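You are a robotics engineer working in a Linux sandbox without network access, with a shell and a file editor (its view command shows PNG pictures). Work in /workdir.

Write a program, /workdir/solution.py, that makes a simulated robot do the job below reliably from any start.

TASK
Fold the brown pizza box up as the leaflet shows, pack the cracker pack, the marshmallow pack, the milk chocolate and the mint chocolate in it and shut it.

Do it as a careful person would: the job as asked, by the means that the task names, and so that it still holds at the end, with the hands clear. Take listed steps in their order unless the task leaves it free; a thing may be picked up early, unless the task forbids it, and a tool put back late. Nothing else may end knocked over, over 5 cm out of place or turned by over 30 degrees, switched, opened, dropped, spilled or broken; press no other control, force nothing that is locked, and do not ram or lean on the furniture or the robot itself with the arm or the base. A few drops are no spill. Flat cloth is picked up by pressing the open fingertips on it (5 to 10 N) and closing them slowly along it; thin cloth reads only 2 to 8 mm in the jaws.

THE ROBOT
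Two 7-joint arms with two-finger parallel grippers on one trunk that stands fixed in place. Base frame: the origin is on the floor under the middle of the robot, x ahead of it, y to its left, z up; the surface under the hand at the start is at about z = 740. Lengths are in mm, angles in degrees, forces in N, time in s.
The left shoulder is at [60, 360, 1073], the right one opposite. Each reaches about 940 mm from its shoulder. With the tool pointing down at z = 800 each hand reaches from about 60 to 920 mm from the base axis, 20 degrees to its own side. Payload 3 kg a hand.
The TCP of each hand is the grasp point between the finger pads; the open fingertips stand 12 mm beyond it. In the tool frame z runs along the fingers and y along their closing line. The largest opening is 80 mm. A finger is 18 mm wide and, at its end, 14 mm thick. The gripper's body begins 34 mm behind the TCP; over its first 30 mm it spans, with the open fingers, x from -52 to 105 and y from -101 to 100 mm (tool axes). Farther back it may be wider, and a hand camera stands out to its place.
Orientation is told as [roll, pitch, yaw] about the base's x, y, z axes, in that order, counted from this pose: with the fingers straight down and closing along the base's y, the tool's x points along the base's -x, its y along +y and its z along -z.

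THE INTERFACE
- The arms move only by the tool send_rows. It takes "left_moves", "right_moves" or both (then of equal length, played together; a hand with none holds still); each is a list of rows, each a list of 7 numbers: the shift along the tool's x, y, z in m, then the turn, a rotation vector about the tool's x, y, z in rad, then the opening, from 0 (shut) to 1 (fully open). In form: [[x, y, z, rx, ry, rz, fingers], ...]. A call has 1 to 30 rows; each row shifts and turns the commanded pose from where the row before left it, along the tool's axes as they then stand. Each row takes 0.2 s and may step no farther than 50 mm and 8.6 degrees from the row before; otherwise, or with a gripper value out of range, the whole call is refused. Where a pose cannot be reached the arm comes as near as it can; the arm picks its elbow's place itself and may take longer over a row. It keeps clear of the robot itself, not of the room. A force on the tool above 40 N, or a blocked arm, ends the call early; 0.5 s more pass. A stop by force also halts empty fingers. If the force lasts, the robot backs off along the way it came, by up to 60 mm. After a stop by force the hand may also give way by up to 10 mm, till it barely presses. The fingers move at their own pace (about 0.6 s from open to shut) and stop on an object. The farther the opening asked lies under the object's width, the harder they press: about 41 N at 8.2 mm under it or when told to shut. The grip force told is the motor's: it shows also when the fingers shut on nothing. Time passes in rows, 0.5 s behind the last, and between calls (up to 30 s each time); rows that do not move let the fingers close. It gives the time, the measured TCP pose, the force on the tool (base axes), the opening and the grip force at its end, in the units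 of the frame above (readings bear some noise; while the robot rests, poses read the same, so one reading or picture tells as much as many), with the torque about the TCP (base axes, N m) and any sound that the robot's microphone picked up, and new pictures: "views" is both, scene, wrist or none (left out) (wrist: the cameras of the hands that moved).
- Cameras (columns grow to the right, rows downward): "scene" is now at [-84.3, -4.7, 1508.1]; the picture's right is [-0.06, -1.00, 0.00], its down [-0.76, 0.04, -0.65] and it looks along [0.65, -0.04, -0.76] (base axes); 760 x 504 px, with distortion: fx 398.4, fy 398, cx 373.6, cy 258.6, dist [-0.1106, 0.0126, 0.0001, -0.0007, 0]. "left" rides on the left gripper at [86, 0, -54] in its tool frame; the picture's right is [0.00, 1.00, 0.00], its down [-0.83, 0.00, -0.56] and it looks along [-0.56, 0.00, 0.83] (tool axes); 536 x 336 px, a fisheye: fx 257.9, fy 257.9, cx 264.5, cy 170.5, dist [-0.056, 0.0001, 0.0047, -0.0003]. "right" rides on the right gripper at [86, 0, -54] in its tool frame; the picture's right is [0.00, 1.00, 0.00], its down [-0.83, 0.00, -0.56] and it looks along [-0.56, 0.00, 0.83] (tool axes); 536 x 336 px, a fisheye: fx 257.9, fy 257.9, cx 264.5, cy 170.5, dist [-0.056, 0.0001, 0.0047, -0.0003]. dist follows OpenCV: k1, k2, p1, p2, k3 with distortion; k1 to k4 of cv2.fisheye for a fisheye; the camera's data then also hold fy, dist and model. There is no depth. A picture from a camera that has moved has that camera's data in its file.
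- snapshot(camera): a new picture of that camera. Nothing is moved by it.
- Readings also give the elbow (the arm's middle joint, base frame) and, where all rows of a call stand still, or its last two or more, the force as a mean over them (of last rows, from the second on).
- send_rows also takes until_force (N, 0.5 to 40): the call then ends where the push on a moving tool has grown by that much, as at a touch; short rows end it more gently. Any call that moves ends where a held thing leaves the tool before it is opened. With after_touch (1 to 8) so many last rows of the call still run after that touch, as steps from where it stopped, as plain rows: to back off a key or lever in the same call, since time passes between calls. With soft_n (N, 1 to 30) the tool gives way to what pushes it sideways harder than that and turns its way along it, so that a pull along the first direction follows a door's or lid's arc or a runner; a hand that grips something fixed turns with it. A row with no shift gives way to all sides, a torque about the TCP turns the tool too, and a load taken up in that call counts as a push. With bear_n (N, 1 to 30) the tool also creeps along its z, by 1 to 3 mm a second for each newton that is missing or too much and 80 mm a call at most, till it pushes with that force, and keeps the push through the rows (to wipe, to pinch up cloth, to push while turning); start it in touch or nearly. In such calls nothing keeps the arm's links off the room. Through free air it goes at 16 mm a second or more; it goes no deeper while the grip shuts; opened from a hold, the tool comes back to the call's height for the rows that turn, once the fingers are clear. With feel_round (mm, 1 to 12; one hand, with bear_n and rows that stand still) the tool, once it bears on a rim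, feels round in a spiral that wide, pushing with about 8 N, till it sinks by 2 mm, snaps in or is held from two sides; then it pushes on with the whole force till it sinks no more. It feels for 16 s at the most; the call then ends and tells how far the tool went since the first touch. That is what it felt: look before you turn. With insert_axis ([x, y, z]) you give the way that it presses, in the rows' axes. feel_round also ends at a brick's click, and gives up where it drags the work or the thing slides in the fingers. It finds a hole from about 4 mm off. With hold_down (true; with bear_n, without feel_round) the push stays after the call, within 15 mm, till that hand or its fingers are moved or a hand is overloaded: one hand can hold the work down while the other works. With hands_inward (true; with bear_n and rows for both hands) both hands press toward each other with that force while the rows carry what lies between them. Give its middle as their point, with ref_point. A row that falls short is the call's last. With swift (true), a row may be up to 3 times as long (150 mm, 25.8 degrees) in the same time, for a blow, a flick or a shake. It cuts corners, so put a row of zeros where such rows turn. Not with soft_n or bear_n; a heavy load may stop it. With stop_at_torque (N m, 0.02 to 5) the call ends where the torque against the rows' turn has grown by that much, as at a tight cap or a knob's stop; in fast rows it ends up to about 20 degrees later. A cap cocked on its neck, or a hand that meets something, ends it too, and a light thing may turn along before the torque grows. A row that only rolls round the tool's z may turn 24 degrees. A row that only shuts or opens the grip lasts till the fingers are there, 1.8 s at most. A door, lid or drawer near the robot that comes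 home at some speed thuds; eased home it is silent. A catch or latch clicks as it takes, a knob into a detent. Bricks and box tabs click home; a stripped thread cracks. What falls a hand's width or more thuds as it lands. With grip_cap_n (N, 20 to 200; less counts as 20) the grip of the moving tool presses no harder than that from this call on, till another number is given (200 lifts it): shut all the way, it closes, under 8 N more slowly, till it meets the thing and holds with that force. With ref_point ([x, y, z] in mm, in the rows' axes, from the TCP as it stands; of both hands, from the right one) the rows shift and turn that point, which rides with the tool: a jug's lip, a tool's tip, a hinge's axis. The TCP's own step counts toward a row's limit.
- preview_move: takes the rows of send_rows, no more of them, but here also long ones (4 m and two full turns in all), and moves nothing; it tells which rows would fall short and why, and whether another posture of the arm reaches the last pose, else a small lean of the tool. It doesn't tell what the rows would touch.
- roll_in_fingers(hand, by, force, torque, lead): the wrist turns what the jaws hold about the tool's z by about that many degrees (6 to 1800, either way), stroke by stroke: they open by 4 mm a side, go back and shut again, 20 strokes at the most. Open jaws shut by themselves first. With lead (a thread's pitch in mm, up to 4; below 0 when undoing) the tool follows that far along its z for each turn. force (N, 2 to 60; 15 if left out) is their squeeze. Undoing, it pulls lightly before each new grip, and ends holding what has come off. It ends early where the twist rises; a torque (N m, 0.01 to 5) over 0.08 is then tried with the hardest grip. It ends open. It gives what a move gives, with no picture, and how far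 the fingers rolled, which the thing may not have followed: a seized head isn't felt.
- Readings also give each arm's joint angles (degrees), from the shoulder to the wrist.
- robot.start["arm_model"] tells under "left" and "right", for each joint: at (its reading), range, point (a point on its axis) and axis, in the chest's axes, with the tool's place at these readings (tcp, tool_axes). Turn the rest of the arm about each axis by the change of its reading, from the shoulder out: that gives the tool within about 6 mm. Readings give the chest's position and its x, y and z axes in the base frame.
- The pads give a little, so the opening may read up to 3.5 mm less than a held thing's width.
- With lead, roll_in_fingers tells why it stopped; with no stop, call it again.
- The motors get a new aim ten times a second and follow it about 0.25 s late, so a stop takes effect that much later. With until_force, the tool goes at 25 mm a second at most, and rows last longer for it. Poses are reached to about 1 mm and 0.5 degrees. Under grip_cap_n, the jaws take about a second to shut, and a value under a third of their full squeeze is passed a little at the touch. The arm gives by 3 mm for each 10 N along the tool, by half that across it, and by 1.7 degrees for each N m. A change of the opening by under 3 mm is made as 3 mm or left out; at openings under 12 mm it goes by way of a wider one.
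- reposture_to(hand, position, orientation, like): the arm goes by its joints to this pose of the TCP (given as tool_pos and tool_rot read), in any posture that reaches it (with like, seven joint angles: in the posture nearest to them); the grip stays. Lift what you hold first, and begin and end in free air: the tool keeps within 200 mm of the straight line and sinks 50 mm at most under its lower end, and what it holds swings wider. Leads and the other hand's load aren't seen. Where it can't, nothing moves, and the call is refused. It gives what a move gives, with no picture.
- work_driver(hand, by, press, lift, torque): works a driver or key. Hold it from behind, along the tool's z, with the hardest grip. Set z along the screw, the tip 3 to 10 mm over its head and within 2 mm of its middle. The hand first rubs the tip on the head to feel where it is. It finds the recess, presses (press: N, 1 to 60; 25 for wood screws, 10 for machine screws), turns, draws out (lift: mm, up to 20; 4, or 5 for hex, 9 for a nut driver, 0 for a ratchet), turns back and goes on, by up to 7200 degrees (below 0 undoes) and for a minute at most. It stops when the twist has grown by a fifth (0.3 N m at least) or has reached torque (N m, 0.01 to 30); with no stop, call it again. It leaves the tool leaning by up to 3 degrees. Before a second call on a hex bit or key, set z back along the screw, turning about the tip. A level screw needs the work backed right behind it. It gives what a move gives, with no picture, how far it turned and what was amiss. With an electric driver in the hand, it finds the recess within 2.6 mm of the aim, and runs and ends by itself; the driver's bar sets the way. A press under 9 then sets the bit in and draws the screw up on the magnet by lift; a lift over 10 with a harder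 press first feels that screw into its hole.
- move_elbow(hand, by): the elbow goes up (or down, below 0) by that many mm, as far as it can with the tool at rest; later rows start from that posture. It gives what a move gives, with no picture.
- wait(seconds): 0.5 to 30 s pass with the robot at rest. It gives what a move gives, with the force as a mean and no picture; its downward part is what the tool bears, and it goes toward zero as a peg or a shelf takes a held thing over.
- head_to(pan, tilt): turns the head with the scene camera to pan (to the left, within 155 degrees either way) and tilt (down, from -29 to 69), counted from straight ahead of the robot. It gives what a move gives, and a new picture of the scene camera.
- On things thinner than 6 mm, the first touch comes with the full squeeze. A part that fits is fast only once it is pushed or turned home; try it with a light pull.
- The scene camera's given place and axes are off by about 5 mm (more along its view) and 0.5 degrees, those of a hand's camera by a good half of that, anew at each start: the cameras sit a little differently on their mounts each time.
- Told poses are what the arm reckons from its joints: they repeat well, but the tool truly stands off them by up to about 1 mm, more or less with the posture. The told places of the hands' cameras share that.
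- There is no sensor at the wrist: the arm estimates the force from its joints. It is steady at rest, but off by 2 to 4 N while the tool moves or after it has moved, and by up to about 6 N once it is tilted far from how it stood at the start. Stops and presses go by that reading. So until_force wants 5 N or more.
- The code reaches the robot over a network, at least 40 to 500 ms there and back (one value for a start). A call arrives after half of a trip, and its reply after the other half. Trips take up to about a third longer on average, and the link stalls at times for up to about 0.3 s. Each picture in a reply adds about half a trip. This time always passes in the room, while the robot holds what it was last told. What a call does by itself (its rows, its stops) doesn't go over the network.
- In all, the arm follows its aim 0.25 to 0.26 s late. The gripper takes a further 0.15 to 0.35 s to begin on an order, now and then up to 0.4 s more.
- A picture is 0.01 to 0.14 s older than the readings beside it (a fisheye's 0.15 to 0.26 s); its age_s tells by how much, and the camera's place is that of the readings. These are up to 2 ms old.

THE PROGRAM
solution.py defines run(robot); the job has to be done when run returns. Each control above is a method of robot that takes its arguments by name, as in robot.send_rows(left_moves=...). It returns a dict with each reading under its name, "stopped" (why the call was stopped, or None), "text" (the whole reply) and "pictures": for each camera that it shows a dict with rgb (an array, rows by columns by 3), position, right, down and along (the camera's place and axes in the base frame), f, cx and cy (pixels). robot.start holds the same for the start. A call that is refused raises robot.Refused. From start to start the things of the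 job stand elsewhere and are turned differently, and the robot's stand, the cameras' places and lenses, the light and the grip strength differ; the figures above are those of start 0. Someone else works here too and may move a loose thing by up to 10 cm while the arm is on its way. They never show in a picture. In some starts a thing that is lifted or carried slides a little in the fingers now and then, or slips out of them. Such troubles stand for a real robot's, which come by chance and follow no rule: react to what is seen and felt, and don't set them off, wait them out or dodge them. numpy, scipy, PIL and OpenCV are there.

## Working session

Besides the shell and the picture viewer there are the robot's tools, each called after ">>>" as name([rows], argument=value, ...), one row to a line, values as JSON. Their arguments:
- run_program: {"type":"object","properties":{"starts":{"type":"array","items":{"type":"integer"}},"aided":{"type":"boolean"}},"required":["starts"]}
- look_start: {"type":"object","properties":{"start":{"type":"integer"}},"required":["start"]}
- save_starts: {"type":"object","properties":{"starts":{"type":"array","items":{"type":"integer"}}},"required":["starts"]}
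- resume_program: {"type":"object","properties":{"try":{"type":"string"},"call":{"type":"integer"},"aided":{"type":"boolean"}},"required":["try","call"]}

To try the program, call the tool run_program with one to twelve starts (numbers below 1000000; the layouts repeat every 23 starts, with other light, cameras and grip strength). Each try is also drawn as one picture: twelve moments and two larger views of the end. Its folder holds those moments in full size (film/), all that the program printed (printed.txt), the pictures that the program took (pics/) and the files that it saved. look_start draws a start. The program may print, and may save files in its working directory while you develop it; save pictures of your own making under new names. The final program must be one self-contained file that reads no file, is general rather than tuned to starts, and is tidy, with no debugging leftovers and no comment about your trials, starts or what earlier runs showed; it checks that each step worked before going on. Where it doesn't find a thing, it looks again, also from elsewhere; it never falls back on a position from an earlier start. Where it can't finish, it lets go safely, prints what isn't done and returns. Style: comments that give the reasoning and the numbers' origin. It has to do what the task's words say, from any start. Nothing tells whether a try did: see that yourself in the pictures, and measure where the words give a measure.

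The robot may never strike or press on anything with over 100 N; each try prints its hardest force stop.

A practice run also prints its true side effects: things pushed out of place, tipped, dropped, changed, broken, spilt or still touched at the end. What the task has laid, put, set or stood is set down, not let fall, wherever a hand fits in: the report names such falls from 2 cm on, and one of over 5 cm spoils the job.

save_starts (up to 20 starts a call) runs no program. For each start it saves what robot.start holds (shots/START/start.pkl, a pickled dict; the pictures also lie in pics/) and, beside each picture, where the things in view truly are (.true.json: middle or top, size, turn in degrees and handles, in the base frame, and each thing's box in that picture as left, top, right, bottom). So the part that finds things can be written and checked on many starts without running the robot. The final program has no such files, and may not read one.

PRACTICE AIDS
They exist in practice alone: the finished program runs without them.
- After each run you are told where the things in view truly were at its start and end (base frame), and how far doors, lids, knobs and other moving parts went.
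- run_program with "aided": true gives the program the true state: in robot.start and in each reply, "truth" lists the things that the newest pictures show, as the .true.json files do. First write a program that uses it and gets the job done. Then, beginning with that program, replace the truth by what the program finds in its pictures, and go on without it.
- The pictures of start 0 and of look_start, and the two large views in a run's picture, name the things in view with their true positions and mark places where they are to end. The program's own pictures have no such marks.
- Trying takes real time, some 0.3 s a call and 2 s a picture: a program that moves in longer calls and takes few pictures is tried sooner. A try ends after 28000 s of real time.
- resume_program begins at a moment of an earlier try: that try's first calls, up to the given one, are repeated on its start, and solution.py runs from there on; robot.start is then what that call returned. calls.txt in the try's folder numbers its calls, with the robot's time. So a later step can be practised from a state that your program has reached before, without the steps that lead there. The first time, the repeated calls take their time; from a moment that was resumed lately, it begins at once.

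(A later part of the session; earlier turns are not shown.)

```bash
cd /workdir; sed -n 275,630p dev/p4.py
```

```text
        if share > enough:
            self.set_box(frame)
        return share > enough

    def locate_by_pack(self):
        """Under a lid that has sprung up, the box lies in shade and shows few edges.  But the pack that went in last
        shows again, and tells where to seek them.  Says whether it does."""
        name = list(PLACES)[-1]
        last = self.packs[name]
        found = next(filter(None, (find_pack(view, self.card[view.name], name, last, 170) for view in self.views)), None)
        if found:
            self.folds.update(SPRUNG)
            start = last.carry(self.box, Frame(*found.origin, last.yaw + wrap(found.yaw - last.yaw, 180)))
            self.set_box(best_fit(self.views, [start.moved(0, slid, 0) for slid in range(-8, 9, 4)], self.folds)[0])
            self.folds.update(measure_steep_lid(self.views, self.box, self.folds))
        return bool(found)

    def angle(self, name):
        return self.folds.get(name, 0)

    def measure(self, name, unclear=None):
        """A crease's angle in the last views.  Where they do not show it, it is taken as unclear, or as reckoned."""
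        angle, quality = measure_fold(self.views, self.box, self.folds, name, range(0, 112, 3))
        if quality > (0.25 if abs(angle - self.angle(name)) < 40 else 0.35):        # a surprise needs more proof
            self.box, self.folds, _ = fit_box(self.views, self.box, {**self.folds, name: angle}, [name], reach=3)
        elif unclear is not None:
            self.folds[name] = unclear
        return self.angle(name)

    # ---- Taking packs ----

    def supports(self):
        """What a pack may lie on besides the table: the floor and the lid of the folded box, and what is packed."""
        card = [block(self.box, FLOOR_X, -FLOOR_Y, FLAP_Y, 2 * HALF)] if self.folds else []
        return card + [(self.packs[name], PACKS[name]) for name in self.packed]

    def blocks_beside(self, name):
        return [(frame, PACKS[other]) for other, frame in self.packs.items() if other != name]

    def blocks_now(self, name):
        if not self.folds:
            return self.blocks_beside(name)
        inside = top_at(self.packs[name].origin, self.supports()) > TABLE_Z
        return self.blocks_beside(name) + (walls_around if inside else standing_box)(self.box)

    def blocks_later(self, name):
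        """What will be in the hand's way when the packs go in."""
        return self.blocks_beside(name) + standing_box(self.box if self.folds else self.places[2])

    def gap(self, name, blocks):
        return clearance(self.packs[name].out(footprint(name)), blocks).min()

    def grasp_for(self, name, margin=MARGIN):
        return best_grasp(name, self.packs[name], self.blocks_now(name), margin)

    def lies_handy(self, name):
        grasp = best_grasp(name, self.packs[name], self.blocks_later(name))[1]
        return grasp and grasp.plain

    def spot_for(self, name, grasp, keep_off):
        return free_spot(name, self.packs[name], grasp, self.table, keep_off, self.blocks_now(name), self.blocks_later(name))

    def held_frame(self, grasp):
        """The frame under a pack that is in this grasp."""
        aim = self.arms.aim[grasp.hand]
        axes = aim.R @ grasp.pose.R.T
        return Frame(*aim.p - axes @ grasp.pose.p, math.degrees(math.atan2(axes[1, 0], axes[0, 0])))

    def pick(self, name):
        """Looks at the pack from above its grasp, takes it and checks the jaws.  Gives the grasp."""
        sought, margin = False, MARGIN
        for _ in range(8):
            grasp, before = self.grasp_for(name, margin)[1] or self.grasp_for(name, 1)[1], self.packs[name]
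            if not grasp:
                break
            hand, above = grasp.hand, raised(before.pose(grasp.pose), 85)
            self.stand_aside(*set(HANDS) - {hand})
            if apart(self.held_frame(grasp), before, 100) > 100 or abs(self.arms.aim[hand].p[2] - above.p[2]) > 10:
                self.fly(hand, raised(above, 70), elbow_out=False)
            self.arms.move({hand: [above]}, 20)
            if name in self.see_packs(hand) or sought or before.tilt:   # glare may hide it from here
                if apart(before, self.packs[name], 40) > 8:
                    continue                        # the grasp is chosen anew
                if self.take(name, grasp):
                    return grasp._replace(twist=self.arms.reply[hand + '_joint angles'][6])
                margin += 3                         # something was in the way
            self.look_round(name)
            sought = True
        self.look_round(name)
        raise Trouble(f'the {name} could not be taken')

    def take(self, name, grasp):
        """Comes down over the pack and shuts the jaws gently.  Says whether they hold it."""
        hand, pack = grasp.hand, self.packs[name]
        pose = pack.pose(grasp.pose)
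        self.arms.move({hand: [drawn_back(pose, 60) if pack.tilt else raised(pose, 32)]}, 15)
        if self.arms.lower(hand, pose, 12):
            self.arms.move({hand: [pose._replace(opening=0)]}, grip_cap_n=20)
            # The pads give by up to 3.5 mm.  Jaws that stay 6 mm wider have met a corner.
            if grasp.width - 5 < self.arms.opening(hand) < max(pose.opening - 12, grasp.width + 6):
                self.arms.carrying = hand
                return True
            self.arms.move({hand: [pose]}, rows=2)
        return False

    def tip_level(self, name, grasp):
        """Lifts a tilted pack and tips it toward level.  The hand has room for 35 degrees; a pack on edge falls flat
        from 28.  Gives the grasp as told in the frame in which the pack will lie once it is let go."""
        pack, held = self.packs[name], self.arms.aim[grasp.hand]
        Q = turn(pack.about, -min(pack.tilt, 35))
        tipped = Pose(held.p, Q @ held.R, grasp.pose.opening)
        points = held.p + (pack.out(corners(name)) - held.p) @ Q.T
        flat = Frame(*points.mean(0)[:2], min(points[:, 2].min(), hand_points(tipped)[:, 2].min() - 4), pack.yaw)
        self.arms.move({grasp.hand: [raised(pose, OVER_WALLS)._replace(opening=0) for pose in (held, tipped)]}, 12)
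        return grasp._replace(pose=Pose(flat.into(tipped.p), flat.axes.T @ tipped.R, tipped.opening))

    def lay_aside(self, name, grasp, keep_off):
        """Lays the pack where it is out of the way and easy to take, lifting it no more than its way needs."""
        start = self.packs[name] = self.held_frame(grasp)
        goal, others = self.spot_for(name, grasp, keep_off)[1], self.blocks_now(name)
        way, held = between_frames(start, goal, 25), grasp.pose._replace(opening=0)
        low = np.concatenate([frame.out(np.vstack([footprint(name), hand_points(grasp.pose)])) for frame in way[1:-1] or way])
        up = next((up for up in (6, 31) if clearance(low + up * Z, others).min() > 3), OVER_WALLS)
        self.arms.move({grasp.hand: [raised(start.pose(held), up)]}, 8)
        self.arms.move({grasp.hand: [raised(frame.pose(held), up) for frame in way[1:]]})
        self.arms.move({grasp.hand: [raised(goal.pose(held), 6)]}, 10)
        self.arms.lower(grasp.hand, raised(goal.pose(held), 0.3), 10)

    def lay_in(self, name, grasp):
        """Brings the pack down to its place in the box.  Says whether it got there, or sat up on an edge."""
        place, held = PLACES[name], grasp.pose._replace(opening=0)
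        # A pack is the same either way round; the hand goes in with its camera to the left or the front.
        goal = self.box.moved(place.x, place.y, place.yaw).pose(held._replace(R=DOWN))
        self.arms.move({'left': [self.arms.aim['left']._replace(p=vec(*self.arms.aim['left'].p[:2], goal.p[2] + OVER_WALLS))]}, 12)
        # It comes in squarely over the side wall, not over the ears and the wings, which a falling pack would bend.
        beside = max(min(self.box.into(self.packs[name].origin)[0], 0), -2 * FLOOR_X) * self.box.axes[:, 0]
        self.arms.move({'left': [raised(goal._replace(p=goal.p + shift), OVER_WALLS) for shift in (beside, 0)]}, 25)
        self.arms.lower('left', raised(goal, place.level), 10)
        return self.arms.aim['left'].p[2] - goal.p[2] < place.level + 9

    def move_pack(self, name, keep_off, into_box=False):
        """Takes a pack, lays it in the box or, where that cannot be done, aside, and sees where it has come to lie."""
        grasp, slipped = self.pick(name), False
        try:
            if self.packs[name].tilt:
                grasp = self.tip_level(name, grasp)
            if not (into_box and grasp.plain and self.lay_in(name, grasp)):
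                self.lay_aside(name, grasp, keep_off)
        except Slip:
            print(f'The {name} slipped out.')
            slipped = True
        hand, self.packs[name], self.arms.carrying = grasp.hand, self.held_frame(grasp), None
        opened = self.arms.aim[hand]._replace(opening=min(80, max(grasp.width, self.arms.opening(hand)) + 7))
        self.arms.move({hand: [opened]}, rows=3)
        self.arms.move({hand: [drawn_back(opened, 45)]}, 12)
        self.arms.move({hand: [raised(self.arms.aim[hand], 40)._replace(opening=80)]}, grip_cap_n=200)
        if slipped or name not in self.see_packs(hand):
            self.look_round(name)

    # ---- Setting out ----

    def work_room(self):
        """All that the blank and the fingers will sweep over from now on."""
        walls, flap, shut = self.places
        y = edge_grips(self.box)[1]
        blocks = finger_room(walls)
        for frame in between_frames(self.box, walls, 18):
            blocks += [block(frame, *part, 50) for part in (
                (127, -140, 140), (80, -187, FLAP_Y + RIM), (115, LID_Y, FLAP_Y), (153, y - 16, y + 16))]
        return blocks + [block(frame, 85, -90, FLAP_Y + RIM + 25, 50)
                         for frame in between_frames(walls, flap, 25) + between_frames(flap, shut, 25)]

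    def clear_packs(self):
        """Moves each pack that is in the way of the folding or cannot be taken plainly, the easiest first."""
        room = self.work_room()
        for _ in range(12):
            to_move = {}
            for name in self.packs:
                if not self.lies_handy(name) or self.gap(name, room) < 7:
                    cost, grasp = self.grasp_for(name)
                    to_move[name] = cost + (self.spot_for(name, grasp, room)[0] if grasp else 0)
            if not to_move:
                return
            name = min(to_move, key=to_move.get)
            if to_move[name] == math.inf:       # hemmed in: its nearest neighbour has to go first
                name = min(set(self.packs) - {name}, key=lambda other: apart(self.packs[other], self.packs[name], 0))
            self.move_pack(name, room)
        raise Trouble('no room was found for the packs')

    def carry(self, goal):
        """Holds the flat blank between two fingertips on its side edges and brings it to the goal."""
        grips, _ = edge_grips(self.box)

        def at(hand, out, up):
            return raised(grips[hand]._replace(p=grips[hand].p + SIDE[hand] * out * X), up + level[hand])

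        def squeeze():
            return sum(SIDE[hand] * self.arms.force(hand) @ self.box.axes[:, 0] for hand in HANDS) / 2

        level = dict.fromkeys(HANDS, 0)
        self.go_together(HANDS, at, (6.5, 60))
        level = self.feel_table({hand: at(hand, 6.5, 0) for hand in HANDS})
        self.go_together(HANDS, at, (6.5, 0.7), step=2)
        idle = squeeze()
        # 2.5 mm into each edge gives about 7 N: enough to lift it, a third of what buckles the sides.
        self.go_together(HANDS, at, (-2.5, 0.7), step=1.5)
        self.go_together(HANDS, at, (-2.5, 5.7), step=2)
        if squeeze() - idle < 1.5:
            raise Trouble('the blank slipped from the fingertips')
        self.arms.move({hand: [frame.pose(at(hand, -2.5, 5.7)) for frame in between_frames(self.box, goal, 16)[1:]]
                        for hand in HANDS})
        self.box = goal
        self.go_together(HANDS, at, (-2.5, 1), step=2)
        self.go_together(HANDS, at, (6.5, 1), step=3)

    def set_out(self):
        """Clears the packs away and lays the blank square in front of the robot, its front end over the edge."""
        def act():
            self.clear_packs()
            planned = self.box
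            self.look()
            if apart(self.box, planned) < 15:       # else other packs may now be in its way
                self.carry(self.places[0])

        def has_worked():
            self.look()
            return apart(self.box, self.places[0], 100) < 9

        self.insist(act, has_worked, 5)

    # ---- Folding ----

    def buckle(self, rims, hands):
        """No finger gets under a rim that lies flat.  So fingertips push on the free edges till the creases buckle,
        and follow the edges up to 55 degrees.  From there the rims spring back to 27."""
        both = len(hands) == 2

        def go(*points, **options):
            self.go_together(hands, rims.finger, *points, **options)

        def push():
            return np.mean([self.arms.force(hand) @ self.box.axes @ rims.outward[hand] for hand in hands])

        def squeeze(x, z, wanted):
            # Two arms yield 1 mm each to at most 3.5 N; one arm against the other's hold 1 mm to 1.8 N.
            for _ in range(5):
                force = push() - idle
                if force > wanted - 2:
                    return x, force
                x -= (wanted - force) / (3.5 if both else 1.8)
                if x < rims.edge - (15 if both else 26):
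                    break
                go((x, z), step=0.8)
            if push() - idle < wanted - 7:
                raise Trouble('the fingers missed the edge')
            return x, push() - idle

        def on_arc(angle, share=1):
            """Aims so far past the edge that the arms' give (3.3 N a mm upward) leaves a push along the rim, which
            keeps the finger from slipping, and one across it, which bends the crease."""
            along = share * np.interp(angle, (first, 30), (force, 17))
            across = share * np.interp(angle, (first, 20), (force * sin(first), 4.5))
            return (rims.hinge + rims.width * cos(angle) - (along * cos(angle) + across * sin(angle)) / stiffness,
                    0.6 + rims.width * sin(angle) - (along * sin(angle) - across * cos(angle)) / 3.3)

        go((rims.edge + 3.5, 0.5), step=1.5)
        idle = push()
        # Lifting the edges gives the push a lever.  It takes more friction where the other hand holds the blank down.
        x, _ = squeeze(rims.edge + 0.5, 0.5, 18 if rims.pair and not both else 9)
        go((x, 8), step=1.5)
        x, force = squeeze(x, 8, 25)                # the creases give at about 19 N
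        first = math.degrees(math.asin(7.4 / rims.width))
        stiffness = force / (rims.hinge + rims.width * cos(first) - x)
        go(*map(on_arc, [*np.arange(first + 2, 35, 2), *np.arange(36, 56, 2.5)]))
        # The pads grip the edges, so they leave by the way they came, lest they drag the rims down.
        go(*[on_arc(angle, (angle - 32) / 22) for angle in (50, 46, 42, 38, 35, 32)])
        go((rims.hinge + (rims.width + 8) * cos(32), (rims.width + 8) * sin(32)), step=3)
        go((rims.edge + 6, 22), step=6)

    def push_over(self, rims, hand, start):
        def go(*points, **options):
            self.go_together([hand], rims.finger, *points, **options)

        go(*map(rims.behind, [*np.arange(start, rims.peak - 1, 4), rims.peak]))
        self.arms.wait(rims.hold)                   # a crease takes more set while it is held
        go(*map(rims.behind, np.arange(rims.peak - 2, 88 if rims.pair else 40, -8)))
        if rims.pair:
            go((rims.foot[0], *rims.behind(90)[1:]), rims.foot, step=5)
        self.folds[rims.names[hand]] = SET * rims.peak

    def raise_rims(self, rims):
        """Folds up those of the rims that do not stand yet.  Pushed over together, the light blank would slide toward
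        the weaker crease.  So one finger stands still as a stop: against a low rim, or at the foot of a finished one."""
        def near(hand, more, out=0):
            x, z, lean = rims.behind(angles[hand] + more)
            return rims.finger(hand, max(x, out), z, lean)

        angles = {hand: self.angle(name) for hand, name in rims.names.items()}
        to_do = sorted((hand for hand in angles if angles[hand] < rims.enough), key=lambda hand: -angles[hand])
        rims.level = dict.fromkeys(angles, 0)
        self.go_together(angles, rims.finger, (rims.edge + 4.5, 60))
        rims.level = self.feel_table({hand: rims.finger(hand, rims.edge + 4.5, 0) for hand in angles})
        free = angles.keys() - to_do
        if angles[to_do[0]] < 10:
            # One rim alone would not buckle but tilt the blank, so a free hand presses that down with about 22 N,
            # just inside its own rim: farther in, the wrists would meet.
            over = (rims.edge + 4.5, 70), (48, 70, -2), (48, 10, -2)
            self.go_together(free, rims.finger, *over)
            self.go_together(free, rims.finger, (48, -8, -2), step=3)
            self.buckle(rims, to_do)
            angles.update(dict.fromkeys(to_do, 27))
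            self.go_together(free, rims.finger, *over[::-1], (rims.edge + 4.5, 20))
        self.go_together(free, rims.finger, (rims.edge, 8, 0), rims.foot, step=5)
        self.go_together(to_do, near, (-5, rims.edge + 6), (-5,), step=5)
        self.go_together(to_do, near, (3,), step=2)
        for hand in to_do:
            if angles[hand] >= 10:
                self.push_over(rims, hand, angles[hand] + 7)
        self.go_together(angles, rims.finger, (rims.edge + 4.5, 12, 0), step=6)
        self.go_together(angles, rims.finger, (rims.edge + 4.5, 90, 0))

    def rims_stand(self, rims):
        # The lookouts see a rim at about 60 degrees edge on, and then cannot make it out.
        self.look()
        return min([self.measure(name, unclear=60) for name in rims.names.values()]) >= rims.enough

    def fold_pair(self, part, *figures):
        def act():
            self.keep_place(self.places[0])
            self.raise_rims(rims)

        rims = Rims({hand: f'{hand} {part}' for hand in HANDS}, *figures)
        self.insist(act, lambda: self.rims_stand(rims), 5)

    def fold_sides(self):
        # At 142 degrees the ears meet the flat front and back walls.  The front wall later draws the sides upright.
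        self.fold_pair('side', SIDE_Y * Y, FLOOR_X, WALL, 146, 10, 70)

    def fold_wings(self):
        # They have to rest near the upright to go inside the sides by themselves.
        self.fold_pair('wing', WING_Y * Y, LID_X, RIM, 160, 3, 80)

    def turn_ears(self, ears):
        """Pinches two ears across from each other and turns them in; each hand holds the box for the other."""
        def at(hand, angle, opening, z=31):
            way = vec(-SIDE[hand] * sin(angle), ends[hand] * cos(angle), 0)
            return hand_at(vec(SIDE[hand] * FLOOR_X, ends[hand] * 81, z) + 42 * way, -Z, -way, opening)

        def as_found(hand, *rest):
            return at(hand, found[hand], *rest)

        def clear(hand, x, y):
            return hand_at((SIDE[hand] * x, ends[hand] * y, 90), -Z, SIDE[hand] * X, 34)

        ends = {hand: PANELS[name][3][1] for hand, name in ears.items()}        # -1 in front, 1 at the back
        found = {hand: min(self.angle(name), 90) for hand, name in ears.items()}
```

```bash
cd /workdir; head -5 runs/069_start219/calls.txt | cut -c1-300; wc -l runs/069_start219/calls.txt; ls runs/069_start219/pics | grep png | tr '\n' ' '; echo; grep -n -i "stop\|click\|thud" runs/069_start219/calls.txt runs/069_start209/calls.txt | cut -c1-220 | head -40; ls runs/069_start209/pics | grep png | tr '\n' ' '
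```

```text
1 1.2 s reposture_to
2 2.8 s reposture_to
3 4.0 s head_to
4 4.2 s snapshot
5 8.3 s reposture_to
317 runs/069_start219/calls.txt
000_left.png 000_right.png 000_scene.png 003_scene.png 004_scene.png 009_left.png 010_right.png 014_left.png 015_right.png 021_left.png 035_left.png 040_left.png 054_left.png 060_left.png 073_left.png 080_right.png 094_right.png 099_left.png 101_left.png 103_left.png 106_left.png 111_left.png 112_right.png 128_left.png 129_right.png 164_left.png 165_right.png 183_left.png 184_right.png 202_left.png 203_right.png 274_left.png 275_right.png 313_left.png 314_right.png 332_left.png 333_right.png 345_left.png 346_right.png 357_left.png 358_right.png 
000_left.png 000_right.png 000_scene.png 003_scene.png 004_scene.png 009_left.png 010_right.png 014_left.png 015_right.png 020_left.png 034_left.png 040_left.png 054_left.png 061_right.png 067_right.png 070_right.png 072_right.png 075_right.png 080_right.png 093_right.png 099_left.png 112_left.png 119_left.png 120_right.png 137_left.png 138_right.png 173_left.png 174_right.png 192_left.png 193_right.png 211_left.png 212_right.png 263_left.png 264_right.png 299_left.png 300_right.png 339_left.png 340_right.png 344_left.png 355_left.png 359_left.png 362_left.png 373_left.png 377_left.png 380_left.png 390_left.png 394_left.png 397_left.png 407_left.png 411_left.png 415_left.png 416_right.png 453_left.png 454_right.png 469_left.png 470_right.png 486_left.png 487_right.png 
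```

```bash
cd /workdir; cat > dev/sheet.py <<'E'
import sys,cv2,numpy as np,glob
d=sys.argv[1]; t=[]
for n in sys.argv[2:]:
    f=glob.glob(f'runs/{d}/pics/{int(n):03d}_*.png')[0]
    a=cv2.imread(f); a=cv2.resize(a,(804,504),interpolation=cv2.INTER_CUBIC)
    a=(255*(a/255.)**0.75).astype('uint8')
    cv2.putText(a,f.split('/')[-1],(4,18),0,0.6,(0,255,255),1); t.append(a)
if len(t)%2:t.append(t[0]*0)
cv2.imwrite('/tmp/s.png',np.vstack([np.hstack(t[i:i+2]) for i in range(0,len(t),2)]))
E
python3 dev/sheet.py 069_start219 202 203 274 275 313 314; sed -n 186,262p runs/069_start219/calls.txt | tr '\n' ';'
```

```text
186 381.8 s send_rows;187 383.6 s send_rows;188 385.3 s send_rows;189 387.6 s send_rows;190 389.5 s send_rows;191 391.4 s send_rows;192 392.9 s send_rows;193 394.4 s send_rows;194 395.6 s send_rows;195 397.1 s send_rows;196 398.7 s send_rows;197 400.2 s send_rows;198 401.6 s send_rows;199 403.1 s send_rows;200 404.5 s send_rows;201 406.7 s send_rows;202 408.1 s send_rows;203 409.6 s send_rows;204 411.9 s send_rows;205 413.7 s send_rows;206 415.2 s send_rows;207 416.8 s send_rows;208 418.5 s send_rows;209 420.0 s send_rows;210 421.4 s send_rows;211 423.1 s send_rows;212 425.0 s send_rows;213 426.5 s send_rows;214 428.1 s send_rows;215 430.0 s send_rows;216 431.4 s send_rows;217 432.9 s send_rows;218 434.6 s send_rows;219 436.4 s send_rows;220 437.9 s send_rows;221 439.5 s send_rows;222 441.4 s send_rows;223 442.9 s send_rows;224 444.3 s send_rows;225 446.2 s send_rows;226 448.2 s send_rows;227 449.7 s send_rows;228 451.2 s send_rows;229 452.5 s send_rows;230 453.3 s send_rows;231 456.1 s send_rows;232 457.5 s reposture_to;233 459.1 s reposture_to;234 459.2 s snapshot;235 459.5 s snapshot;236 463.5 s send_rows;237 465.5 s send_rows;238 468.0 s send_rows;239 469.0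 s send_rows;240 471.1 s send_rows;241 472.3 s send_rows;242 473.4 s send_rows;243 475.1 s send_rows;244 477.1 s send_rows;245 478.6 s send_rows;246 479.6 s send_rows;247 480.7 s send_rows;248 485.4 s send_rows;249 487.2 s send_rows;250 488.5 s send_rows;251 489.6 s send_rows;252 491.4 s send_rows;253 492.7 s send_rows;254 499.3 s send_rows;255 500.6 s send_rows;256 504.2 s wait;257 506.7 s send_rows;258 508.7 s send_rows;259 515.4 s send_rows;260 516.6 s send_rows;261 520.3 s wait;262 522.7 s send_rows;
```

View /tmp/s.png

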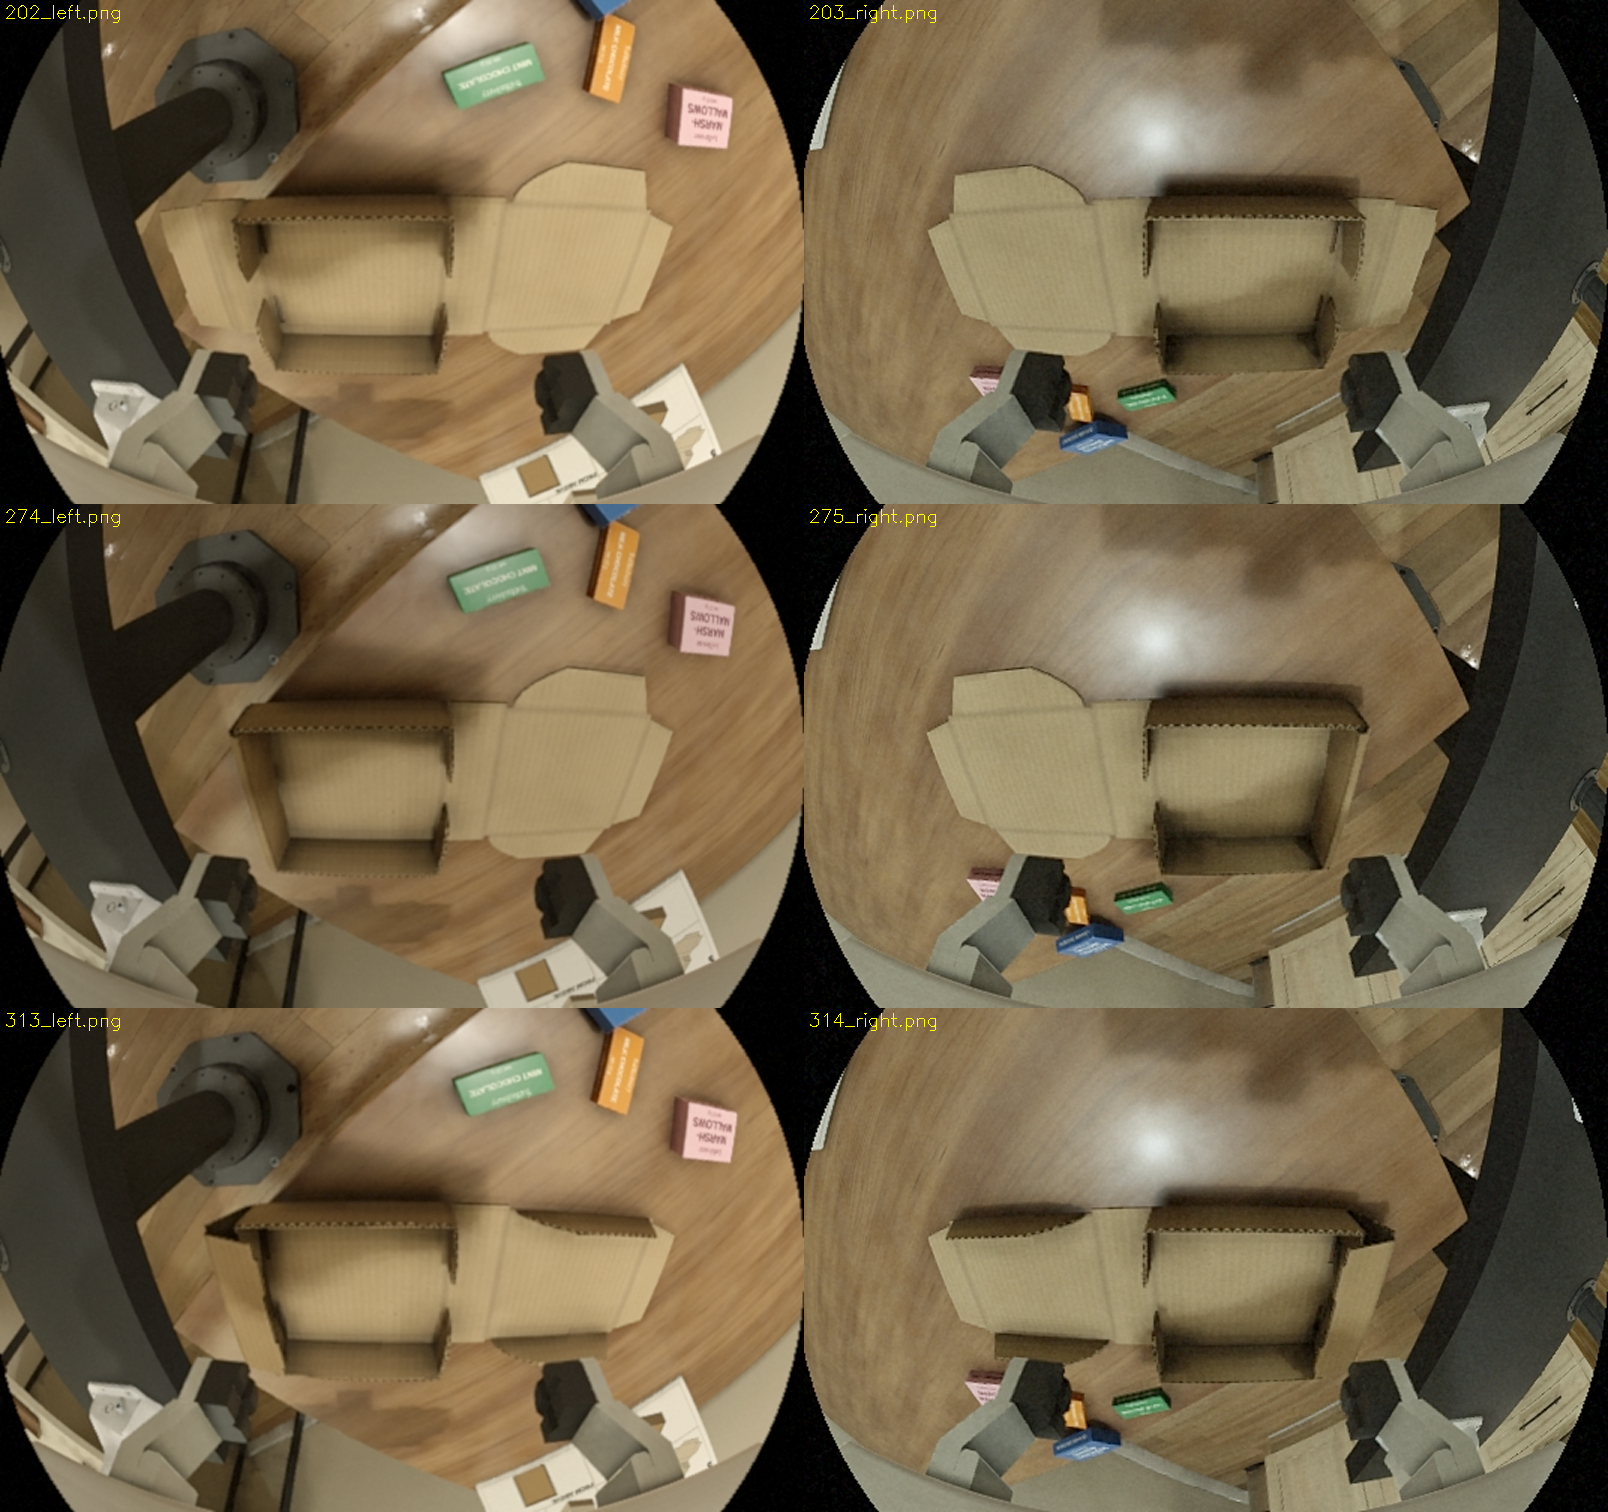

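```bash
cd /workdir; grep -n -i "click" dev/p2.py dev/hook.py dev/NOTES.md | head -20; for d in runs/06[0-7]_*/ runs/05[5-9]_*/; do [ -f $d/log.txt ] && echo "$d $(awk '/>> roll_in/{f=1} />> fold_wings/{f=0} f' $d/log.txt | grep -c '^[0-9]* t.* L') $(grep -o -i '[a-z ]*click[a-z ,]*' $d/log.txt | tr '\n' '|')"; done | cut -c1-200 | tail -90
```

```text
dev/p2.py:64:        self.robot, self.reply, self.clicks = robot, robot.start, 0
dev/p2.py:80:        self.clicks += reply['text'].count('click')
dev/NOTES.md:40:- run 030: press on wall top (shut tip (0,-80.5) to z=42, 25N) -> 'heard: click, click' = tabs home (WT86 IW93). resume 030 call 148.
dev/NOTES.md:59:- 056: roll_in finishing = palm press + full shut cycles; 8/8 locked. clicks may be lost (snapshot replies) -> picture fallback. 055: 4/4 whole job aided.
runs/060_start38/ 30  click, click|
runs/060_start51/ 23  click, click|
runs/060_start57/ 23  click, click|
runs/060_start62/ 23  click, click|
runs/061_start100/ 23  click, click|
runs/061_start101/ 24  click, click|
runs/061_start102/ 30  click, click|
runs/061_start103/ 23  click, click|
runs/061_start104/ 23  click, click|
runs/061_start105/ 23  click, click|
runs/061_start106/ 23  click, click|
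runs/061_start107/ 23  click, click|
runs/062_start102/ 23  click, click|
runs/062_start105/ 23  click, click|
runs/062_start107/ 23  click, click|
runs/062_start108/ 46  click, click|
runs/063_start102/ 23  click, click|
runs/063_start105/ 23  click, click|
runs/063_start107/ 23  click, click|
runs/063_start108/ 38  click, click|
runs/064_start102/ 23  click, click|
runs/064_start105/ 45  click, click|
runs/064_start107/ 25  click, click|
runs/064_start108/ 23  click, click|
runs/065_start102/ 23  click, click|
runs/065_start105/ 23  click, click|
runs/065_start107/ 23  click, click|
runs/065_start108/ 31  click, click|
runs/066_start105/ 23  click, click|
runs/066_start107/ 44  click, click|
runs/066_start108/ 37  click, click|
runs/066_start109/ 23  click, click|
runs/067_start110/ 30  click, click|
runs/067_start111/ 31  click, click|
runs/067_start112/ 23  click, click|
runs/067_start113/ 23  click, click|
runs/067_start114/ 24  click, click|
runs/067_start115/ 23  click, click|
runs/067_start116/ 25  click, click|
runs/067_start117/ 23  click, click|
runs/055_start1/ 26  click, click|
runs/055_start11/ 24  click, click|
runs/055_start14/ 27  click, click|
runs/055_start21/ 71  click, click|
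runs/056_start10/ 23  click, click|
runs/056_start12/ 23  click, click|
runs/056_start22/ 74 
runs/056_start44/ 35  click, click|
runs/056_start5/ 27  click, click|
runs/056_start7/ 27  click, click|
runs/056_start8/ 24  click, click|
runs/056_start9/ 23  click, click|
runs/057_start48/ 39  click, click|
runs/057_start49/ 23  click, click|
runs/057_start51/ 0 
runs/057_start53/ 23  click, click|
runs/057_start55/ 30  click, click|
runs/057_start62/ 23  click, click|
runs/057_start65/ 23  click, click|
runs/057_start68/ 23  click, click|
runs/058_start31/ 23  click, click|
runs/058_start33/ 23  click, click|
runs/058_start35/ 23  click, click|
runs/058_start36/ 30  click, click|
runs/058_start38/ 23  click, click|
runs/058_start41/ 23  click, click|
runs/058_start43/ 25  click, click|
runs/058_start74/ 25  click, click|
runs/059_start38/ 23  click, click|
runs/059_start51/ 23  click, click|
runs/059_start57/ 24  click, click|
runs/059_start62/ 23  click, click|
```

```bash
cd /workdir; python3 dev/sheet.py 069_start219 54 73 80 94 99 106
```

```text
(no output)
```

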